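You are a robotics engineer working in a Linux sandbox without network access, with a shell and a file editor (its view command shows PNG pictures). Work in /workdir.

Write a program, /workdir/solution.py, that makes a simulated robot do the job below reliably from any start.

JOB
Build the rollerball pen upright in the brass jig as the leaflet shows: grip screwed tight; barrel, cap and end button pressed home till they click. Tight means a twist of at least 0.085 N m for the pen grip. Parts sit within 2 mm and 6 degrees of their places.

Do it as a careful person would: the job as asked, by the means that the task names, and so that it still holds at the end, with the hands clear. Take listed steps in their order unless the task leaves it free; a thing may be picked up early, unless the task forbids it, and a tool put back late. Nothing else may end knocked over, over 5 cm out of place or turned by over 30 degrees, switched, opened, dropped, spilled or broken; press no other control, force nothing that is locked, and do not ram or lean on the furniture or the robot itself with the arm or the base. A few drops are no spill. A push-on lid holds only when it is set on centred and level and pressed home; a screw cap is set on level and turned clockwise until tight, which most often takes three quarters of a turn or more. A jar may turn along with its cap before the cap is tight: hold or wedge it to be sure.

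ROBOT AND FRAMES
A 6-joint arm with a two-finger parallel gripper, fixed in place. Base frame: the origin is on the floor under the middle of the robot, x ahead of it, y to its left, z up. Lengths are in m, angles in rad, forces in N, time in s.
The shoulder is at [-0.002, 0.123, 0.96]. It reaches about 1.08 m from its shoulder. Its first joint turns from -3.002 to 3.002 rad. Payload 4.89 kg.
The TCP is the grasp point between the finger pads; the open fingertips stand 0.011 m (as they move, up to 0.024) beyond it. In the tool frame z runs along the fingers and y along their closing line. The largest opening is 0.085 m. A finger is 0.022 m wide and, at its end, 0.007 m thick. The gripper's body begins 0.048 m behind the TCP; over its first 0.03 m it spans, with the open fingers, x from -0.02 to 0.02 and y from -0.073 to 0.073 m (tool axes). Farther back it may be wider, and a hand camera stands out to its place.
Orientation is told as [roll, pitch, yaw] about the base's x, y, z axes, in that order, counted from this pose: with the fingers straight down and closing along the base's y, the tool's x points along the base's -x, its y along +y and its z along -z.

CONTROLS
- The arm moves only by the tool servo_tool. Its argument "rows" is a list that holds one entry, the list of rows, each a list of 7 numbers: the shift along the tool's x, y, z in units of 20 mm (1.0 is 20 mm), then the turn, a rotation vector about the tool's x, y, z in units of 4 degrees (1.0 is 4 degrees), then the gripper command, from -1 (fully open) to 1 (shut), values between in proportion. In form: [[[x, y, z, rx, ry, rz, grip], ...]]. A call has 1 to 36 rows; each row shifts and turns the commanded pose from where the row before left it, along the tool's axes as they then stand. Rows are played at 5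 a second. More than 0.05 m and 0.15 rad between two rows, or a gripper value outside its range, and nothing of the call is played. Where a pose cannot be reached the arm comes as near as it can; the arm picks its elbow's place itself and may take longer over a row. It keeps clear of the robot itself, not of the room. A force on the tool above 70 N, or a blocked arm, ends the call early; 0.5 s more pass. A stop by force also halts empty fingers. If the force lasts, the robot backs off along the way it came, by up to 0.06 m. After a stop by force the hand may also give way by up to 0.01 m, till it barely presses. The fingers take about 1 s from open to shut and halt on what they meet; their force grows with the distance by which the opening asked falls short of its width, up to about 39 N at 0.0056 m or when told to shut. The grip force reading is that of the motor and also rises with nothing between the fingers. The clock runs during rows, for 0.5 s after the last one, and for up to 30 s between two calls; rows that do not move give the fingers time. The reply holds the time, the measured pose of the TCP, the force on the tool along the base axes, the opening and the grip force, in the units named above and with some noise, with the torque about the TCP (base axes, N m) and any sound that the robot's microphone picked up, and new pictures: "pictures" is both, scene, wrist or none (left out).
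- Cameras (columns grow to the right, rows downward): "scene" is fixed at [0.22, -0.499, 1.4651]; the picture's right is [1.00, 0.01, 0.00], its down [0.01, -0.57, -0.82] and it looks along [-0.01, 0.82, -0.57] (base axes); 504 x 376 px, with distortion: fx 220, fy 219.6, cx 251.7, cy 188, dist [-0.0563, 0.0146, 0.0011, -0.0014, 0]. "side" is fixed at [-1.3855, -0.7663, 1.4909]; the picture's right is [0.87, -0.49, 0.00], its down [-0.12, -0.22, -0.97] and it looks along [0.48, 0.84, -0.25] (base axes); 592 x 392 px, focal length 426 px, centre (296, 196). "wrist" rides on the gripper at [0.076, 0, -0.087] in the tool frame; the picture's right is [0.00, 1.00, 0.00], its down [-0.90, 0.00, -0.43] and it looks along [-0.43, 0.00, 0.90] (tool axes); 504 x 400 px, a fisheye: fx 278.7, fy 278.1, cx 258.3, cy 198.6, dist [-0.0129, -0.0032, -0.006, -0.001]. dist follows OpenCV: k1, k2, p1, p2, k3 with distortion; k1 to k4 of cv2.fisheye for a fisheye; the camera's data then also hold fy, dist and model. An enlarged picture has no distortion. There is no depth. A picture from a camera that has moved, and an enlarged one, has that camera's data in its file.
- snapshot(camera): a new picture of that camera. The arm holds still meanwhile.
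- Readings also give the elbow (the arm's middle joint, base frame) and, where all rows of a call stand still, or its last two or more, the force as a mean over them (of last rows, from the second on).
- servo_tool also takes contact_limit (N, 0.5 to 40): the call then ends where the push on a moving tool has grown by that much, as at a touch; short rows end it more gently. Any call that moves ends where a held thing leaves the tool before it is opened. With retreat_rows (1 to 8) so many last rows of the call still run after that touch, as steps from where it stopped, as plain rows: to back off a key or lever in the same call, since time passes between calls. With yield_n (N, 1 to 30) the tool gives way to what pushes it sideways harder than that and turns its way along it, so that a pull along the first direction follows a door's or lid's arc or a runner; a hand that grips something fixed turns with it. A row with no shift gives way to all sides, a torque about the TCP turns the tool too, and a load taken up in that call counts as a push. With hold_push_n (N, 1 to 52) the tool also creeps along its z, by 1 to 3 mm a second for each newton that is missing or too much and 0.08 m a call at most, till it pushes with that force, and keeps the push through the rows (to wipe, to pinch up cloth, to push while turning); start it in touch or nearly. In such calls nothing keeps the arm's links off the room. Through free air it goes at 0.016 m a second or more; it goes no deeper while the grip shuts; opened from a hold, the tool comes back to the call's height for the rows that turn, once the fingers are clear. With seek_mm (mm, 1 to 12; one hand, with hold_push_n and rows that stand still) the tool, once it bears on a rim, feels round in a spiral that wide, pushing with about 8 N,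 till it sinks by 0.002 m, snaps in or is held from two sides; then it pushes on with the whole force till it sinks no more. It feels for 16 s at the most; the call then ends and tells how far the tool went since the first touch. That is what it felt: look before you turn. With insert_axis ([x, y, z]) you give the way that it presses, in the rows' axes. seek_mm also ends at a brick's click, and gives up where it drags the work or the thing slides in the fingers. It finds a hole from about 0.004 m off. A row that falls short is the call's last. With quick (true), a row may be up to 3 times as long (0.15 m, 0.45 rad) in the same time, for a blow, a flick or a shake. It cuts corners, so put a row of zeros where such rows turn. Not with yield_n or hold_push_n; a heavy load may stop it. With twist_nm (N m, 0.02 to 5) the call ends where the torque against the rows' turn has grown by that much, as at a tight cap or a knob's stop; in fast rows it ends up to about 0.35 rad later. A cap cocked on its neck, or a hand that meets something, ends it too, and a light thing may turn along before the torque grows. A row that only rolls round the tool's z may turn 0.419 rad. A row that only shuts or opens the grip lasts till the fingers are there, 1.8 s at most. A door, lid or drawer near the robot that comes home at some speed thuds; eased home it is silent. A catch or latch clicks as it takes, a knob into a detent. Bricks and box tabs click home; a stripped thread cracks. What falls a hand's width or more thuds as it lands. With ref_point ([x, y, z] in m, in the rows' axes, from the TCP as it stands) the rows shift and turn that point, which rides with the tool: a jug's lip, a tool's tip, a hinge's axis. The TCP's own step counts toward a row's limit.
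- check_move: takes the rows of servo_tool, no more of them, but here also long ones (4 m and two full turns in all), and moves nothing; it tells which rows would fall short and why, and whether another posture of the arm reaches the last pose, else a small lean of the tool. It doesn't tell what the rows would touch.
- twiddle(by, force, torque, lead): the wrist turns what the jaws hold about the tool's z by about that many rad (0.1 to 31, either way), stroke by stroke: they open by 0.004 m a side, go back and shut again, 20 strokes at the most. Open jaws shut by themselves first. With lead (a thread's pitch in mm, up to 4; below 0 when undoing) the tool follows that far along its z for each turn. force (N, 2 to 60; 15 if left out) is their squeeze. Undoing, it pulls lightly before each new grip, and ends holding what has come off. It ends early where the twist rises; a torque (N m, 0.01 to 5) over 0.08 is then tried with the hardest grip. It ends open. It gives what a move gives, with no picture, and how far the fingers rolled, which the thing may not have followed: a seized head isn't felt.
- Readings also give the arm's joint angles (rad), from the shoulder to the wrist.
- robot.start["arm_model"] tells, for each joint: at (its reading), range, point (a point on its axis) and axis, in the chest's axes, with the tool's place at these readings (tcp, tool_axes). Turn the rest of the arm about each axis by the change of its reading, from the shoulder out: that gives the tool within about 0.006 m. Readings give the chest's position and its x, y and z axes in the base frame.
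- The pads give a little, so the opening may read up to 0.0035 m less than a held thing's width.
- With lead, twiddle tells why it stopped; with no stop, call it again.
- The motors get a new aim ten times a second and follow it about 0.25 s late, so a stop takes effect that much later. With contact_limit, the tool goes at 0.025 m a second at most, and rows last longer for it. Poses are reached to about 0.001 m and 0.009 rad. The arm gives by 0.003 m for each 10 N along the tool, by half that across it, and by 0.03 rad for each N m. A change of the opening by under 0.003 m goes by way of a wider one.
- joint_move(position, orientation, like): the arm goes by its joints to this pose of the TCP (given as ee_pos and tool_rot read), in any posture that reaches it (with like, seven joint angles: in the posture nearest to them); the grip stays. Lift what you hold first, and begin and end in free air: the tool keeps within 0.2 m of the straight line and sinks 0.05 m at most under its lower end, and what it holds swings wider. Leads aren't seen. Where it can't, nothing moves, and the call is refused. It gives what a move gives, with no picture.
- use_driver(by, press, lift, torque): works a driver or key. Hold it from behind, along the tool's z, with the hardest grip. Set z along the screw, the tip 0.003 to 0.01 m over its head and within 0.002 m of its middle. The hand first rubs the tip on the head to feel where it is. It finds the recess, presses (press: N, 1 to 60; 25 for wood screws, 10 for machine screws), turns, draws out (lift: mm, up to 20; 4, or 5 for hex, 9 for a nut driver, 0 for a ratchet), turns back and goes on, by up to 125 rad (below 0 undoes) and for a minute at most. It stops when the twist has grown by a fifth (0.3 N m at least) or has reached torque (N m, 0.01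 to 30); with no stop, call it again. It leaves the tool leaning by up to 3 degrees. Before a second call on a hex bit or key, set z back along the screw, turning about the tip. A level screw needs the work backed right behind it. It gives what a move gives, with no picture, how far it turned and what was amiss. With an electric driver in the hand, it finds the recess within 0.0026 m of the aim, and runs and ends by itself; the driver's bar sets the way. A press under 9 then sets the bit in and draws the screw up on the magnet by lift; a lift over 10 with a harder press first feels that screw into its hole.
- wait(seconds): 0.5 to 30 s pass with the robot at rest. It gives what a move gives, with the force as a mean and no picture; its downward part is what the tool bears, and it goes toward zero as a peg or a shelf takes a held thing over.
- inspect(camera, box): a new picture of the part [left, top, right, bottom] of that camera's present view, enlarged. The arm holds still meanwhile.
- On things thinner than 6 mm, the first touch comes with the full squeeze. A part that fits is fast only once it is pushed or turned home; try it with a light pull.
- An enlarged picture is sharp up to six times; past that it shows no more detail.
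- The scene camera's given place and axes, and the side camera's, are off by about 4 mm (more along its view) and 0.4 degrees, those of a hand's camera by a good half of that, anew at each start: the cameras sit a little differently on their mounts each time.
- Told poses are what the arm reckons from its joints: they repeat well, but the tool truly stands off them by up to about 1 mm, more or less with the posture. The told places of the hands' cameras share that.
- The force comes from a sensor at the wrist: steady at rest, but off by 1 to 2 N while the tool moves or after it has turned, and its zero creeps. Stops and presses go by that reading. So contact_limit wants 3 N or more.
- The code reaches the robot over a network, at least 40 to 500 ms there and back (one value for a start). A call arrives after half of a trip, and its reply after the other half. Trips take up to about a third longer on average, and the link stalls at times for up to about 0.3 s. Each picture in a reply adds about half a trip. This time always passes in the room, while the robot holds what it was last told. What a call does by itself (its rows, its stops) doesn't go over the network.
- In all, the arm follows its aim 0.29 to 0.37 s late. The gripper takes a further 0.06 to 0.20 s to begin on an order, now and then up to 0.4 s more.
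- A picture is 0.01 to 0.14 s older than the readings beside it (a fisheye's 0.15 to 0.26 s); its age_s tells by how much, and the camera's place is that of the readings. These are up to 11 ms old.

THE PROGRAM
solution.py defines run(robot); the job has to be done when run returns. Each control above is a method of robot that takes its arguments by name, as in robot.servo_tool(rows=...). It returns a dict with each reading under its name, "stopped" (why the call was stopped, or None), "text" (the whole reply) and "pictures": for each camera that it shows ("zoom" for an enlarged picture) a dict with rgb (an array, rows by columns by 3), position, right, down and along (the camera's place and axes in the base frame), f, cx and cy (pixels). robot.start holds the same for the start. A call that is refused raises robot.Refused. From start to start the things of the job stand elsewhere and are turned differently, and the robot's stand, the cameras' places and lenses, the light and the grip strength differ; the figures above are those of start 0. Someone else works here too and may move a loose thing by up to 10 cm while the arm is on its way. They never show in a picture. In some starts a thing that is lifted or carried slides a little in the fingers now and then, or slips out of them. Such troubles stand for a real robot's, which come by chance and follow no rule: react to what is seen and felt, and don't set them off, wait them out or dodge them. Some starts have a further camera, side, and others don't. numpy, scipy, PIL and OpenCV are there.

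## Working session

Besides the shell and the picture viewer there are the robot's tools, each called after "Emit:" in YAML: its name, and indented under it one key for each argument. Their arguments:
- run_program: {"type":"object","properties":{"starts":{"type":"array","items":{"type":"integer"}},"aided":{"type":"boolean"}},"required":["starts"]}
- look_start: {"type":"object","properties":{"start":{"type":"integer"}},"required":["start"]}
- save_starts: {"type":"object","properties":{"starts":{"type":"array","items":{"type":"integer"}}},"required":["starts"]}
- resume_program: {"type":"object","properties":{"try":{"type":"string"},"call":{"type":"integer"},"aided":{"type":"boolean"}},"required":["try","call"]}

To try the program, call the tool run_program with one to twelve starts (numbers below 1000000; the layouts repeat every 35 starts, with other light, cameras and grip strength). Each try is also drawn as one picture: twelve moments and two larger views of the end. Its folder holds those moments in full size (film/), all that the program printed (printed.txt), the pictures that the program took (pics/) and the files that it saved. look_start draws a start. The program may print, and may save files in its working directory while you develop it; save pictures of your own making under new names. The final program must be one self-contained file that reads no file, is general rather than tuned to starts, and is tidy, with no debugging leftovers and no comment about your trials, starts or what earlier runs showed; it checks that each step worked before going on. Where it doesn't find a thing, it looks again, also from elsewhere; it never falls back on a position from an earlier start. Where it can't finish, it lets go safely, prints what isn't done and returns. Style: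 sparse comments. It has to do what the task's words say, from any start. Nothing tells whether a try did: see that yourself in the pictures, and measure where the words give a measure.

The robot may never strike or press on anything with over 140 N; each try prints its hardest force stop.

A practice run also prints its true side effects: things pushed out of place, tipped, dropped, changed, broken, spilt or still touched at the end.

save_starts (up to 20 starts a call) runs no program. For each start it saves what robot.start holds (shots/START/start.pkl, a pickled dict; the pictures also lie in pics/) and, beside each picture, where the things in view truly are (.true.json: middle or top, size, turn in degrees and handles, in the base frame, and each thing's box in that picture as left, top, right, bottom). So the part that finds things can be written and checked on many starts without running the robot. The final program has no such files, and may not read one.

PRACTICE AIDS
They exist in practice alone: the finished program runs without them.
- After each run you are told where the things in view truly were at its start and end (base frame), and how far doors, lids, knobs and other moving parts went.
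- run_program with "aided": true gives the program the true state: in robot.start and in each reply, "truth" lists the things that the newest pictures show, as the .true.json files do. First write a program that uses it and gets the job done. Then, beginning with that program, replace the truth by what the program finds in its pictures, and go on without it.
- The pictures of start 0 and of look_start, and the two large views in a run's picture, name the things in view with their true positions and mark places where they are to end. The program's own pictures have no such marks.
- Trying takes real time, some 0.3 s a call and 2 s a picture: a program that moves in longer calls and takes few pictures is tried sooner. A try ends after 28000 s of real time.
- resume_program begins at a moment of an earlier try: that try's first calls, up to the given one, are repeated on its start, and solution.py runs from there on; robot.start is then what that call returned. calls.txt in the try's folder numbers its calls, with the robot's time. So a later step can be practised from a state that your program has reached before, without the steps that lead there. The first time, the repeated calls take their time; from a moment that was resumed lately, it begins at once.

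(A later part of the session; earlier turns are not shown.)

View /workdir/tmp/m.png

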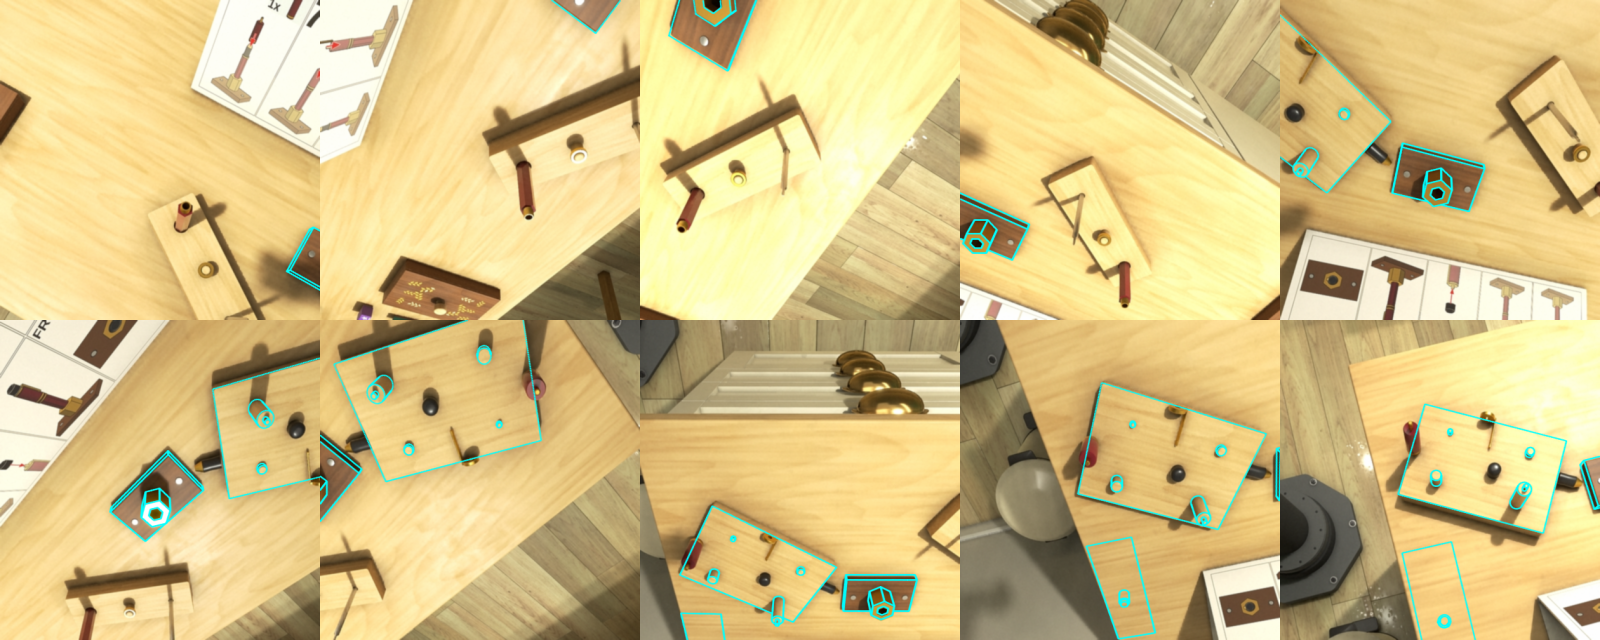

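```bash
cd /workdir && wc -l src/*.py dev/*.py && cat src/a_geometry.py src/b_shapes.py
```

```text
   83 src/a_geometry.py
  149 src/b_shapes.py
  133 src/c_models.py
  206 src/d_vision.py
  180 src/e_finding.py
  170 src/f_arm.py
  137 src/g_bench.py
  134 dev/base.py
   24 dev/e1.py
   14 dev/e10.py
   15 dev/e11.py
   17 dev/e12.py
   14 dev/e13.py
   13 dev/e14.py
   16 dev/e2.py
   26 dev/e3.py
   24 dev/e4.py
   12 dev/e5.py
   13 dev/e6.py
   14 dev/e7.py
    6 dev/e8.py
   10 dev/e9.py
   22 dev/log.py
   76 dev/meas.py
   16 dev/off.py
   34 dev/offv.py
    5 dev/r1.py
 1563 total
"""Builds the rollerball pen in the brass jig, guided by the wrist camera and the force sensor."""
import contextlib
import functools
import itertools

import cv2
import numpy as np
from scipy import ndimage
from scipy.spatial import ConvexHull
from scipy.spatial.transform import Rotation

MM = 0.001
X, Y, UP = np.eye(3)
DOWNWARD = np.diag([-1.0, 1.0, -1.0])


# ---------------------------------------------------------------- geometry

def unit(v):
    return v / np.maximum(np.linalg.norm(v, axis=-1, keepdims=True), 1e-12)


def wrap(angle, period=2 * np.pi):
    return (angle + period / 2) % period - period / 2


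def turn(vector):
    return cv2.Rodrigues(np.asarray(vector, float))[0]


def turn_vector(matrix):
    return Rotation.from_matrix(matrix).as_rotvec()


def bearing(v):
    return np.arctan2(v[1], v[0])


def level(angle):
    return np.array([np.cos(angle), np.sin(angle), 0.0])


def swing(a, b):
    """Rotation vector of the least turn that takes direction a to b."""
    axis = np.cross(a, b)
    return unit(axis) * np.arctan2(np.linalg.norm(axis), a @ b)


class Pose:
    def __init__(self, p=(0, 0, 0), R=np.eye(3)):
        self.p, self.R = np.array(p, float), np.array(R, float)

    def __matmul__(self, other):
        return Pose(self.p + self.R @ other.p, self.R @ other.R)

    def __call__(self, points):
        return np.asarray(points) @ self.R.T + self.p

    def inverse(self):
        return Pose(-self.p @ self.R, self.R.T)

    def local(self, points):
        return (np.asarray(points) - self.p) @ self.R

    def shifted(self, by):
        return Pose(self.p + by, self.R)

    @property
    def axis(self):
        return self.R[:, 2]

    @property
    def yaw(self):
        return bearing(self.R[:, 0])


def upright(p, yaw=0.0):
    return Pose(p, turn(UP * yaw))


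def hand_turn(heading, lean=0.0):
    """Fingers down and leaning towards the heading; the camera trails behind."""
    return turn(UP * heading) @ turn(-Y * lean) @ DOWNWARD


# ---------------------------------------------------------------- shapes (given in mm)

WOOD, BRASS, RED, BLACK, WALNUT, WHITE, STEEL, BLUE = range(8)


def hexagon(across_flats):
    return across_flats / np.sqrt(3) * np.array([level(a)[:2] for a in np.radians(30 + 60 * np.arange(6))])


def rectangle(x0, x1, y0, y1):
    return np.array([[x0, y0], [x1, y0], [x1, y1], [x0, y1]], float)


def ring_of(count):
    a = 2 * np.pi * np.arange(count) / count
    return np.c_[np.cos(a), np.sin(a), np.zeros(count)]


def midpoints(count):
    return (np.arange(max(1, int(count))) + 0.5) / max(1, int(count))


def table(count, *columns):
    return np.column_stack([np.broadcast_to(c, (count, np.shape(c)[-1] if np.ndim(c) else 1)) for c in columns])


class Shape:
    """A rigid thing: the edges and skin that a camera sees, and the room that it takes."""

    def __init__(self, pitch=1.0):
        self.pitch = pitch
        self.edges = np.zeros((0, 10))   # point, tangent, outward, colour
        self.flanks = np.zeros((0, 7))   # centre of a circle, radius, radial and axial normal, colour
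        self.skin = np.zeros((0, 8))     # point, normal, area, colour
        self.pieces = []                 # corners, bounding planes and colour of each convex piece

    def edge(self, a, b, outward, colour):
        k = midpoints(np.linalg.norm(b - a) / self.pitch + 1)[:, None]
        self.edges = np.r_[self.edges, table(len(k), (a + k * (b - a)) * MM, unit(b - a), outward, colour)]

    def cover(self, points, normals, area, colour):
        share = area * MM ** 2 / len(points)
        self.skin = np.r_[self.skin, table(len(points), points * MM, normals, share, colour)]

    def patch(self, a, b, c, colour):
        """Skin on the parallelogram with the corner a and its neighbours b and c."""
        s, t = (midpoints(np.linalg.norm(q - a) / self.pitch / 3 + 1) for q in (b, c))
        normal = np.cross(b - a, c - a)
        self.cover(np.array([a + i * (b - a) + j * (c - a) for i in s for j in t]),
                   unit(normal), np.linalg.norm(normal), colour)

    def piece(self, corners, colour):
        planes = np.unique(ConvexHull(corners * MM).equations.round(7), axis=0)
        self.pieces.append((corners * MM, planes, colour))

    def prism(self, corners, z0, z1, colour, hole=None):
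        low, high = (np.c_[corners, np.full(len(corners), z)] for z in (z0, z1))
        self.piece(np.r_[low, high], colour)
        outward = unit(np.cross(np.roll(low, -1, 0) - low, UP))
        for i, j in zip(range(len(low)), np.roll(range(len(low)), -1)):
            self.patch(low[i], low[j], high[i], colour)
            self.edge(high[i], high[j], outward[i] + UP * (colour != WOOD), colour)
            if colour != WOOD:
                self.edge(low[i], low[j], outward[i] - UP, colour)
                self.edge(low[j], high[j], outward[i] + outward[j], colour)
            if hole:
                a, b = (high[k] * [hole, hole, 1] for k in (i, j))
                self.edge(a, b, UP - outward[i], colour)
                self.patch(a, high[i], b, colour)
        if len(corners) == 4:
            self.patch(high[0], high[1], high[3], colour)
            self.patch(low[0], low[3], low[1], colour)
        return self

    def lathe(self, colour, *profile, at=(0, 0)):
        """A turned piece; the profile's points (radius, height) run outwards, up and inwards."""
        at, profile = np.r_[at, 0], np.array(profile, float)
        normals = unit(np.diff(profile, axis=0))[:, ::-1] * [1, -1]
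        for (r0, z0), (r1, z1), (nr, nz) in zip(profile, profile[1:], normals):
            length = np.hypot(r1 - r0, z1 - z0)
            steps = midpoints(length / self.pitch / 3 + 1)
            for k in steps:
                r = r0 + k * (r1 - r0)
                c = ring_of(max(8, int(2 * r / self.pitch)))
                self.cover(at + r * c + UP * (z0 + k * (z1 - z0)), nr * c + nz * UP,
                           2 * np.pi * r * length / len(steps), colour)
            if z1 > z0:
                k = midpoints(length / self.pitch + 1)[:, None]
                circles = np.c_[at + UP * (z0 + k * (z1 - z0)), r0 + k * (r1 - r0)] * MM
                self.flanks = np.r_[self.flanks, table(len(k), circles, [nr, nz], colour)]
                self.piece(at + np.r_[r0 * ring_of(16) + UP * z0, r1 * ring_of(16) + UP * z1], colour)
        before = np.r_[[normals[0][::-1] * [1, -1]], normals]
        after = np.r_[normals, [normals[-1][::-1] * [-1, 1]]]
        for (r, z), a, b in zip(profile, before, after):
            if r > 1 and a @ b < 0.8:
                c = ring_of(int(2 * np.pi * r / self.pitch) + 6)
                rim = table(len(c), (at + r * c + UP * z) * MM, np.cross(UP, c), (a + b)[0] * c + (a + b)[1] * UP, colour)
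                self.edges = np.r_[self.edges, rim]
        return self

    def add(self, other, height):
        for name in ("edges", "flanks", "skin"):
            rows = getattr(other, name).copy()
            rows[:, 2] += height
            setattr(self, name, np.r_[getattr(self, name), rows])
        for corners, _, colour in other.pieces:
            self.piece((corners + UP * height) / MM, colour)
        return self

    def skirt(self, *strips):
        """Bare table around the thing, as strips (x0, x1, y0, y1)."""
        for strip in strips:
            a, b, _, c = np.c_[rectangle(*strip), np.zeros(4)]
            self.patch(a, b, c, WOOD)
        return self

    @property
    def corners(self):
        return np.concatenate([piece[0] for piece in self.pieces])

    def hides(self, eye, points):
        """Which of the points lie behind this shape, seen from the eye (all in its own frame)."""
        hidden = np.zeros(len(points), bool)
        for _, planes, _ in self.pieces:
            room = -planes[:, 3] - 0.1 * MM - planes[:, :3] @ eye
            rate = (points - eye) @ planes[:, :3].T
            t = room / np.where(np.abs(rate) < 1e-12, 1e-12, rate)
            hidden |= np.where(rate < 0, t, 0).max(1) < np.where(rate < 0, 1, t).min(1).clip(max=1)
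        return hidden

    def outline(self, eye):
        """The visible edge points, the outward direction across each edge, and the colour within."""
        points, colours = self.edges[:, :3], self.edges[:, 9]
        across = unit(np.cross(self.edges[:, 3:6], points - eye))
        across *= np.where(np.sum(across * self.edges[:, 6:9], 1) < 0, -1, 1)[:, None]
        centres, (r, nr, nz, colour) = self.flanks[:, :3], self.flanks[:, 3:].T
        to_eye = eye - centres
        cos = (nr * r - nz * to_eye[:, 2]) / (nr * np.hypot(to_eye[:, 0], to_eye[:, 1]) + 1e-12)
        seen = np.abs(cos) < 0.98
        for side in (-1, 1):
            a = np.arctan2(to_eye[:, 1], to_eye[:, 0]) + side * np.arccos(cos.clip(-1, 1))
            radial = np.c_[np.cos(a), np.sin(a), 0 * a]
            points = np.r_[points, (centres + r[:, None] * radial)[seen]]
            across = np.r_[across, (nr[:, None] * radial + nz[:, None] * UP)[seen]]
            colours = np.r_[colours, colour[seen]]
        seen = ~self.hides(eye, points)
        return points[seen], across[seen], colours[seen].astype(int)
```

```bash
cd /workdir && cat src/c_models.py src/d_vision.py
```

```text
def make_jig(pitch):
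    shape = Shape(pitch).prism(rectangle(-50, 50, -30, 30), 0, 12, WALNUT)
    shape.skin = shape.skin[np.hypot(shape.skin[:, 0], shape.skin[:, 1]) > 17 * MM]
    return shape.prism(hexagon(30), 12, 44, BRASS, hole=14.35 / 30)


def make_block(pitch):
    shape = Shape(pitch).prism(rectangle(-90, 90, -30, 30), 0, 20, WOOD)
    return shape.lathe(STEEL, (7, 20), (7, 38), (5, 38), (5, 43), (0, 43))


def make_board(pitch):
    shape = Shape(pitch).prism(rectangle(-90, 90, -60, 60), 0, 18, WOOD)
    for at, r, top in (((50, -32), 2.5, 23), ((-50, -32), 4.8, 24), ((50, 32), 6.1, 35)):
        shape.lathe(STEEL, (r, 18), (r, top), (0, top), at=at)
    return shape.lathe(STEEL, (7.7, 18), (7.7, 60), (2.3, 60), (2.3, 69), (0, 69), at=(-50, 32))


def make_leaflet(pitch):
    shape = Shape(pitch)
    a, b, c, d = (np.array([x, y, z], float) for y, z in ((-96, 0), (55, 265)) for x in (-210, 210))
    shape.patch(a, b, c, WHITE)
    for start, end, outward in ((a, b, a - c), (c, d, c - a), (a, c, -X), (b, d, X)):
        shape.edge(start, end, outward, WHITE)
    slope = np.linspace(a, c, 15)[:, 1:]
    for front, back in zip(slope, slope[1:]):
        shape.piece(np.array([(x, *q) for x in (-210, 210) for q in (front, back, (96, front[1]))]), WHITE)
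    return shape


def make_wall():
    """The room behind the leaflet's stand."""
    shape = Shape()
    shape.piece(np.array(list(itertools.product((-1500, 1500), (130, 900), (0, 2000)))), WHITE)
    return shape


def make_barrel(pitch):
    shape = Shape(pitch).prism(hexagon(14), 0, 88, RED)
    return shape.lathe(BRASS, (5.1, 88), (5.1, 97.7), (3.55, 98))


def make_refill(pitch):
    shape = Shape(pitch).lathe(BLUE, (0, 0), (3, 0), (3, 6))
    return shape.lathe(STEEL, (3, 6), (3, 108), (1.2, 111), (1.2, 120.2), (0.4, 123))


def make_ring(pitch):
    return Shape(pitch).lathe(BRASS, (5.5, 0), (8.7, 0), (8.7, 3.8), (5.5, 4))


def make_grip(pitch):
    shape = Shape(pitch).lathe(BLACK, (5.3, 0), (6.85, 0), (6.5, 10), (6.62, 21))
    return shape.lathe(BRASS, (6.62, 21), (3, 30), (1.7, 30))


def make_cap(pitch):
    shape = Shape(pitch).lathe(RED, (7.2, 0), (8.7, 0), (8.7, 1.3)).lathe(BRASS, (8.8, 1.3), (8.8, 5))
    return shape.lathe(RED, (8.7, 5), (8.7, 45.7), (2.45, 46)).lathe(BRASS, (2.45, 46), (2.45, 56.7), (0, 57))


def make_clip(pitch):
    shape = Shape(pitch).lathe(BRASS, (2.8, 0), (8.7, 0.1), (8.7, 3.9), (2.8, 4))
    return shape.prism(rectangle(9.8, 10.9, -2.45, 2.45), -34, 3.5, BRASS)


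def make_button(pitch):
    return Shape(pitch).lathe(BLACK, (2.6, 0), (7.95, 0), (7.95, 10.6), (7.1, 12.4), (4.5, 13.6), (0, 14))


def tip_length(opening):
    """How far the fingertips stand beyond the TCP."""
    return np.sqrt((57.1 * MM) ** 2 - (opening / 2 - 4.9 * MM) ** 2) - 32 * MM


def finger_boxes(opening):
    """Pad, back and knuckle of one finger: half width, y range, z range (mm)."""
    y, z = opening / 2 / MM, tip_length(opening) / MM
    return [(11, y, y + 7.5, z - 38, z), (7.5, y + 7, y + 14, z - 38, z - 6), (14.5, y + 2, y + 31, z - 52, z - 37)]


@functools.cache
def fingers(opening_mm):
    shape = Shape()
    for x, y0, y1, z0, z1 in finger_boxes(opening_mm * MM):
        for side in (-1, 1):
            shape.piece(np.array(list(itertools.product((-x, x), (side * y0, side * y1), (z0, z1)))), WHITE)
    return shape


def hand_shape(opening):
    return fingers(round(opening / MM * 2) / 2)


def attitudes(tilts, yaws, rolls=(0,)):
    """Rotations for all combinations of these angles (degrees)."""
    angles = list(itertools.product(np.arange(yaws) * 360 / yaws, tilts, rolls))
    return Rotation.from_euler("ZYZ", angles, degrees=True).as_matrix()


class Part:
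    """A part of the pen. Heights on the part count from its foot, heights on the pen from the table."""

    def __init__(self, name, make, colour, mark, rests, width, zone, mouth, seat, slots=(), period=0.0):
        self.name, self.shape, self.rough = name, make(0.6), make(1.2)
        self.colour, self.mark = colour, UP * mark * MM        # its most telling colour, and where it is
        self.rests = rests                                     # the ways in which it can lie or stand
        self.width, self.zone = width * MM, np.array(zone) * MM    # where it is gripped
        self.mouth, self.seat = mouth * MM, seat * MM          # where its foot enters, and where it ends
        self.slots = np.array(slots) * MM                      # its places on the parts block
        self.period = period                                   # of its flats; 0 if it is round
        self.length = self.shape.corners[:, 2].max()
        self.middle = UP * self.length / 2


STANDING, HEADLONG, LYING = attitudes([0], 1), attitudes([180], 1), attitudes([90], 36)
HOLES = [(-60, 0, 6), (60, 0, 6)]
BARREL = Part("barrel", make_barrel, RED, 44, [attitudes([0], 1, range(0, 60, 10)), attitudes([90], 72)],
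              14.0, (50, 88), 44, 12, HOLES, np.pi / 3)
REFILL = Part("refill", make_refill, BLUE, 3, [STANDING, attitudes([90], 180)], 6.0, (96, 108), 110, 16, HOLES)
RING = Part("trim ring", make_ring, BRASS, 2, [STANDING], 16.3, (0, 4), 110, 100, [(0, 0, 38)])
GRIP = Part("grip", make_grip, BLACK, 10, [STANDING, LYING], 13.7, (0, 21), 112, 104)
CAP = Part("cap", make_cap, RED, 23, [STANDING, LYING], 17.4, (12, 45), 128, 104)
CLIP = Part("clip", make_clip, BRASS, 2, [attitudes([87], 24, (-67.5, 67.5)), attitudes([180], 24),
                                          attitudes([30, 50, 70], 24, range(0, 360, 45))], 16.3, (0, 4), 161, 150)
BUTTON = Part("end button", make_button, BLACK, 7, [STANDING, HEADLONG, LYING], 15.7, (0, 10.6), 161, 154)
PARTS = (BARREL, REFILL, RING, GRIP, CAP, CLIP, BUTTON)

JIG, BLOCK, BOARD, LEAFLET, WALL = make_jig(1.0), make_block(1.5), make_board(1.5), make_leaflet(5), make_wall()
ROUGH_JIG = make_jig(3).skirt((-65, 65, -45, -33), (-65, 65, 33, 45), (-65, -53, -30, 30), (53, 65, -30, 30))
ROUGH_LEAFLET = make_leaflet(12).skirt((-230, 230, -130, -100), (-270, -215, -100, -40), (215, 270, -100, -40))


# ---------------------------------------------------------------- seeing

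WOOD_RGB = np.array([205.0, 175.0, 115.0])
ROUNDS = (1.0, 0.7, 0.5, 0.35, 0.25, 0.15)


class Eye:
    """The wrist camera: its told mount, the error of that mount, and its colour cast."""

    def __init__(self, picture, hand):
        self.centre, self.focal = np.array([picture["cx"], picture["cy"]]), picture["f"]
        self.size = np.array(picture["rgb"].shape[1::-1])
        self.mount = hand.inverse() @ camera_pose(picture)
        self.error = np.zeros(6)
        self.gain = np.ones(3)

    def box(self, hand, point, radius):
        """The part of the fisheye picture that shows a ball about the point."""
        q = (hand @ self.mount).local(point)
        middle = self.centre + self.focal * np.arctan2(np.hypot(q[0], q[1]), q[2]) * unit(q[:2])
        half = np.clip(self.focal * radius / np.linalg.norm(q), self.size[0] / 12, self.size[1] / 2)
        middle = middle.clip(half, self.size - half)
        return [*(middle - half), *(middle + half)]

    def balance(self, view):
        """Takes the colour cast from a view that shows mostly the table."""
        pixels = view.rgb.reshape(-1, 3)
        warm = pixels[(pixels[:, 0] > 1.15 * pixels[:, 2]) & (pixels[:, 0] < 245)]
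        low, high = np.percentile(warm.sum(1), [40, 80])
        self.gain = WOOD_RGB / np.median(warm[(warm.sum(1) >= low) & (warm.sum(1) <= high)], 0)


def camera_pose(picture):
    u, _, v = np.linalg.svd(np.c_[picture["right"], picture["down"], picture["along"]])
    return Pose(picture["position"], u @ v)


class View:
    """An enlarged picture, with the evidence (-1 to 1) that each pixel gives for each colour."""

    def __init__(self, picture, hand, opening, eye):
        self.hand, self.opening, self.eye = hand, opening, eye
        self.mount = hand.inverse() @ camera_pose(picture)
        self.focal, self.centre = picture["f"], np.array([picture["cx"], picture["cy"]])
        self.rgb = cv2.GaussianBlur(picture["rgb"].astype(np.float32), (0, 0), 0.8)
        self.size = np.array(self.rgb.shape[1::-1])
        self.classify()

    def classify(self):
        rgb = self.rgb * self.eye.gain.astype(np.float32)
        self.logs = np.log(rgb * (210 / max(np.percentile(rgb[::4, ::4, 0], 85), 60.0)) + 10).astype(np.float32)
        r, g, b = cv2.split(self.logs)
        light, red, yellow = r - np.log(220), r - g, g - b
        margins = np.empty((8, *r.shape), np.float32)
        margins[BRASS] = (yellow - 0.8 * red - 0.40) / 0.08
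        margins[RED] = (red - yellow - 0.16) / 0.08
        brown = (red - 0.55 * yellow - 0.06) / 0.04
        margins[WALNUT] = np.minimum(brown, -margins[RED])
        dark = np.maximum((-1.1 - light) / 0.15, np.minimum((-0.35 - light) / 0.1, (0.3 - red - yellow) / 0.1))
        margins[BLACK] = np.minimum(np.minimum(dark, 0.3 - brown), (0.52 - yellow) / 0.08)
        margins[WHITE] = np.minimum((light + 0.7) / 0.1, (0.34 - red - yellow) / 0.1)
        margins[BLUE] = (-0.25 - red - yellow) / 0.15
        margins[WOOD] = -np.max(margins[[BRASS, RED, WALNUT, BLACK, WHITE]], 0)
        shade = cv2.morphologyEx(light, cv2.MORPH_BLACKHAT, np.ones((81, 81), np.uint8))
        margins[STEEL] = np.minimum((shade - 0.12) / 0.1, -np.max(margins[[BRASS, RED]], 0))
        glare = self.rgb[..., :2].min(2) > 248
        margins[BRASS][glare] = margins[BRASS][glare].clip(min=0)
        self.evidence = margins.clip(-1, 1)

    @property
    def camera(self):
        return self.hand @ Pose(self.mount.p + self.eye.error[:3], turn(self.eye.error[3:]) @ self.mount.R)

    def project(self, points):
        q = self.camera.local(points)
        return q[..., :2] / q[..., 2:].clip(min=0.01) * self.focal + self.centre

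    def ray(self, pixel):
        return unit(self.camera.R @ np.r_[(pixel - self.centre) / self.focal, 1])

    def holds(self, pixels, border=0):
        return np.all((pixels >= border) & (pixels <= self.size - 1 - border), -1)

    def scale(self, point):
        """Pixels to a metre at the point."""
        return self.focal / max(0.05, self.camera.local(point)[2])

    def sample(self, maps, colours, pixels):
        u, v = np.moveaxis(pixels.round().clip(0, self.size - 1).astype(int), -1, 0)
        return maps[colours, v, u] * self.holds(pixels)

    def hidden(self, points, others):
        mask = np.zeros(len(points), bool)
        for shape, pose in [(hand_shape(self.opening), self.hand), *others]:
            mask |= shape.hides(pose.local(self.camera.p), pose.local(points))
        return mask

    def unexplained(self, others):
        """The evidence, without what the fingers and the other known things account for."""
        maps = self.evidence.copy()
        for shape, pose in [(hand_shape(self.opening), self.hand), *others]:
            for corners, _, colour in shape.pieces:
                if self.camera.local(pose(corners))[:, 2].min() > 0.02:
                    hull = cv2.convexHull(self.project(pose(corners)).round().astype(np.int32))
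                    mask = np.zeros(maps.shape[1:], np.uint8)
                    cv2.fillConvexPoly(mask, hull, 1)
                    cv2.polylines(mask, [hull], True, 1, 5)
                    for layer in maps if colour == WHITE else maps[colour:colour + 1]:
                        layer[mask > 0] = layer[mask > 0].clip(max=0)
        return maps

    def flat(self, image, points):
        """The image at a raster of points, and which of them it shows."""
        pixels = self.project(points).astype(np.float32)
        return cv2.remap(image, pixels, None, cv2.INTER_LINEAR, borderMode=cv2.BORDER_REPLICATE), self.holds(pixels, 3)

    def edge_offsets(self, pixels, normals, colours, width):
        """For each outline point: how far along its normal the likeliest edge lies, and its weight."""
        steps = np.arange(-int(2.5 * width) - 4, int(2.5 * width) + 5)
        lines = (pixels[:, None] + steps[:, None] * normals[:, None]).astype(np.float32)
        along = (normals[:, None, ::-1] * [1.5, -1.5]).astype(np.float32)
        profile = sum(cv2.remap(self.logs, lines + k * along, None, cv2.INTER_LINEAR,
                                borderMode=cv2.BORDER_REPLICATE) for k in (-1, 0, 1)) / 3
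        change = profile[:, 2:] - profile[:, :-2]
        grey = change.mean(2)
        strength = (grey ** 2 + 6 * np.sum((change - grey[..., None]) ** 2, 2))[:, 1:-1]
        slope = np.linalg.norm(np.exp(profile[:, 2:]) - np.exp(profile[:, :-2]), axis=2)
        a, b, c = slope[:, :-2], slope[:, 1:-1], slope[:, 2:]
        offsets = steps[2:-2] + (0.5 * (a - c) / np.minimum(a - 2 * b + c, -1e-6)).clip(-0.5, 0.5)
        inside = self.sample(self.evidence, colours[:, None], lines[:, :-4])
        faint = np.where(np.isin(colours, (WOOD, STEEL)), 0.05, 0.12)[:, None]
        weights = (b > a) * (b >= c) * strength / (strength + faint ** 2) * (0.6 + 0.4 * inside)
        weights = weights * np.exp(-0.5 * (offsets / width) ** 2) * ((colours != WOOD)[:, None] | (grey[:, 1:-1] < 0))
        best = np.arange(len(pixels)), weights.argmax(1)
        return offsets[best], weights[best]


def agreement(shape, places, turns, views, maps):
    """For many poses: the area on which the views show the shape's colours, less the area on which they don't."""
    points = shape.skin[:, :3] @ turns.transpose(0, 2, 1) + places[:, None]
    score, area = np.zeros(len(places)), np.zeros(len(places))
    for view, evidence in zip(views, maps):
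        if view.holds(view.project(places), -np.abs(shape.skin[:, :3]).max() * view.scale(places[0])).any():
            sight = np.einsum("hi,hij->hj", unit(view.camera.p - places), turns)
            pixels = view.project(points)
            facing = (sight @ shape.skin[:, 3:6].T).clip(min=0) * shape.skin[:, 6] * view.holds(pixels)
            score += np.sum(facing * view.sample(evidence, shape.skin[:, 7].astype(int), pixels), 1)
            area += facing.sum(1)
    return score, area


def climb(shape, pose, views, maps, spread, axes=np.eye(3), count=120):
    """Improves the colour agreement by random steps within the spread (3 shifts, 3 turns, along the axes)."""
    chance = np.random.default_rng(0)
    middle = shape.skin[:, :3].mean(0)
    for size in ROUNDS:
        steps = chance.normal(size=(count, 6)) * spread * size * (chance.random((count, 6)) < 0.6)
        steps[0] = 0
        turns = Rotation.from_rotvec(steps[:, 3:] @ axes.T).as_matrix() @ pose.R
        places = pose(middle) + steps[:, :3] @ axes.T - turns @ middle
        score = agreement(shape, places, turns, views, maps)[0]
        pose = Pose(places[score.argmax()], turns[score.argmax()])
    return pose, score.max()


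def refine(shape, pose, views, spread, others=(), reach=1.5 * MM, axes=np.eye(3), prior=None, pivot=(0, 0, 0),
           calibrate=False):
    """Fits the shape's outline to the edges in the views; gives the pose and the share of the outline found."""
    prior, eye = prior or pose, views[0].eye
    spread = np.r_[spread, [2 * MM] * 3, [0.004] * 3] * np.r_[np.ones(6), np.full(6, calibrate)] + 1e-7
    support = 0.0
    for index, size in enumerate((1, 1, 0.7, 0.5, 0.35, 0.25, 0.15, 0, 0)):
        if index % 3 == 0:
            outlines = []
            for view in views:
                outline = shape.outline(pose.local(view.camera.p))
                seen = view.holds(view.project(pose(outline[0])), 3)
                seen[seen] = ~view.hidden(pose(outline[0][seen]), others)
                if seen.sum() > 5:
                    outlines.append((view, *(a[seen] for a in outline)))
            if not outlines:
                return pose, 0.0
        off = np.r_[(pose(pivot) - prior(pivot)) @ axes, turn_vector(pose.R @ prior.R.T) @ axes, eye.error * calibrate]
        matrix, vector, found = np.diag(spread ** -2), -off / spread ** 2, []
        for view, points, across, colours in outlines:
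            points, camera = pose(points), view.camera
            pixels = view.project(points)
            normals = unit(view.project(points + 1e-4 * across @ pose.R.T) - pixels)
            scale = view.scale(points.mean(0))
            width = max(1.3, scale * max(0.25 * MM, reach * size))
            offsets, weights = view.edge_offsets(pixels, normals, colours, width)
            q = camera.local(points)
            pull = np.c_[normals, -np.sum(normals * q[:, :2], 1) / q[:, 2]] * view.focal / q[:, 2:] @ camera.R.T
            rows = np.c_[pull @ axes, np.cross(points - pose(pivot), pull) @ axes,
                         -pull @ view.hand.R, -np.cross(points - camera.p, pull) @ view.hand.R]
            trust = weights * min(1, 150 / len(points)) / width ** 2
            matrix, vector = matrix + rows.T @ (rows * trust[:, None]), vector + rows.T @ (trust * offsets)
            found.append(weights)
        step = np.linalg.solve(matrix, vector)
        R = turn(axes @ step[3:6]) @ pose.R
        pose = Pose(pose(pivot) + axes @ step[:3] - R @ pivot, R)
        eye.error = eye.error + step[6:] * calibrate
        support = np.concatenate(found).mean()
    return pose, support
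```

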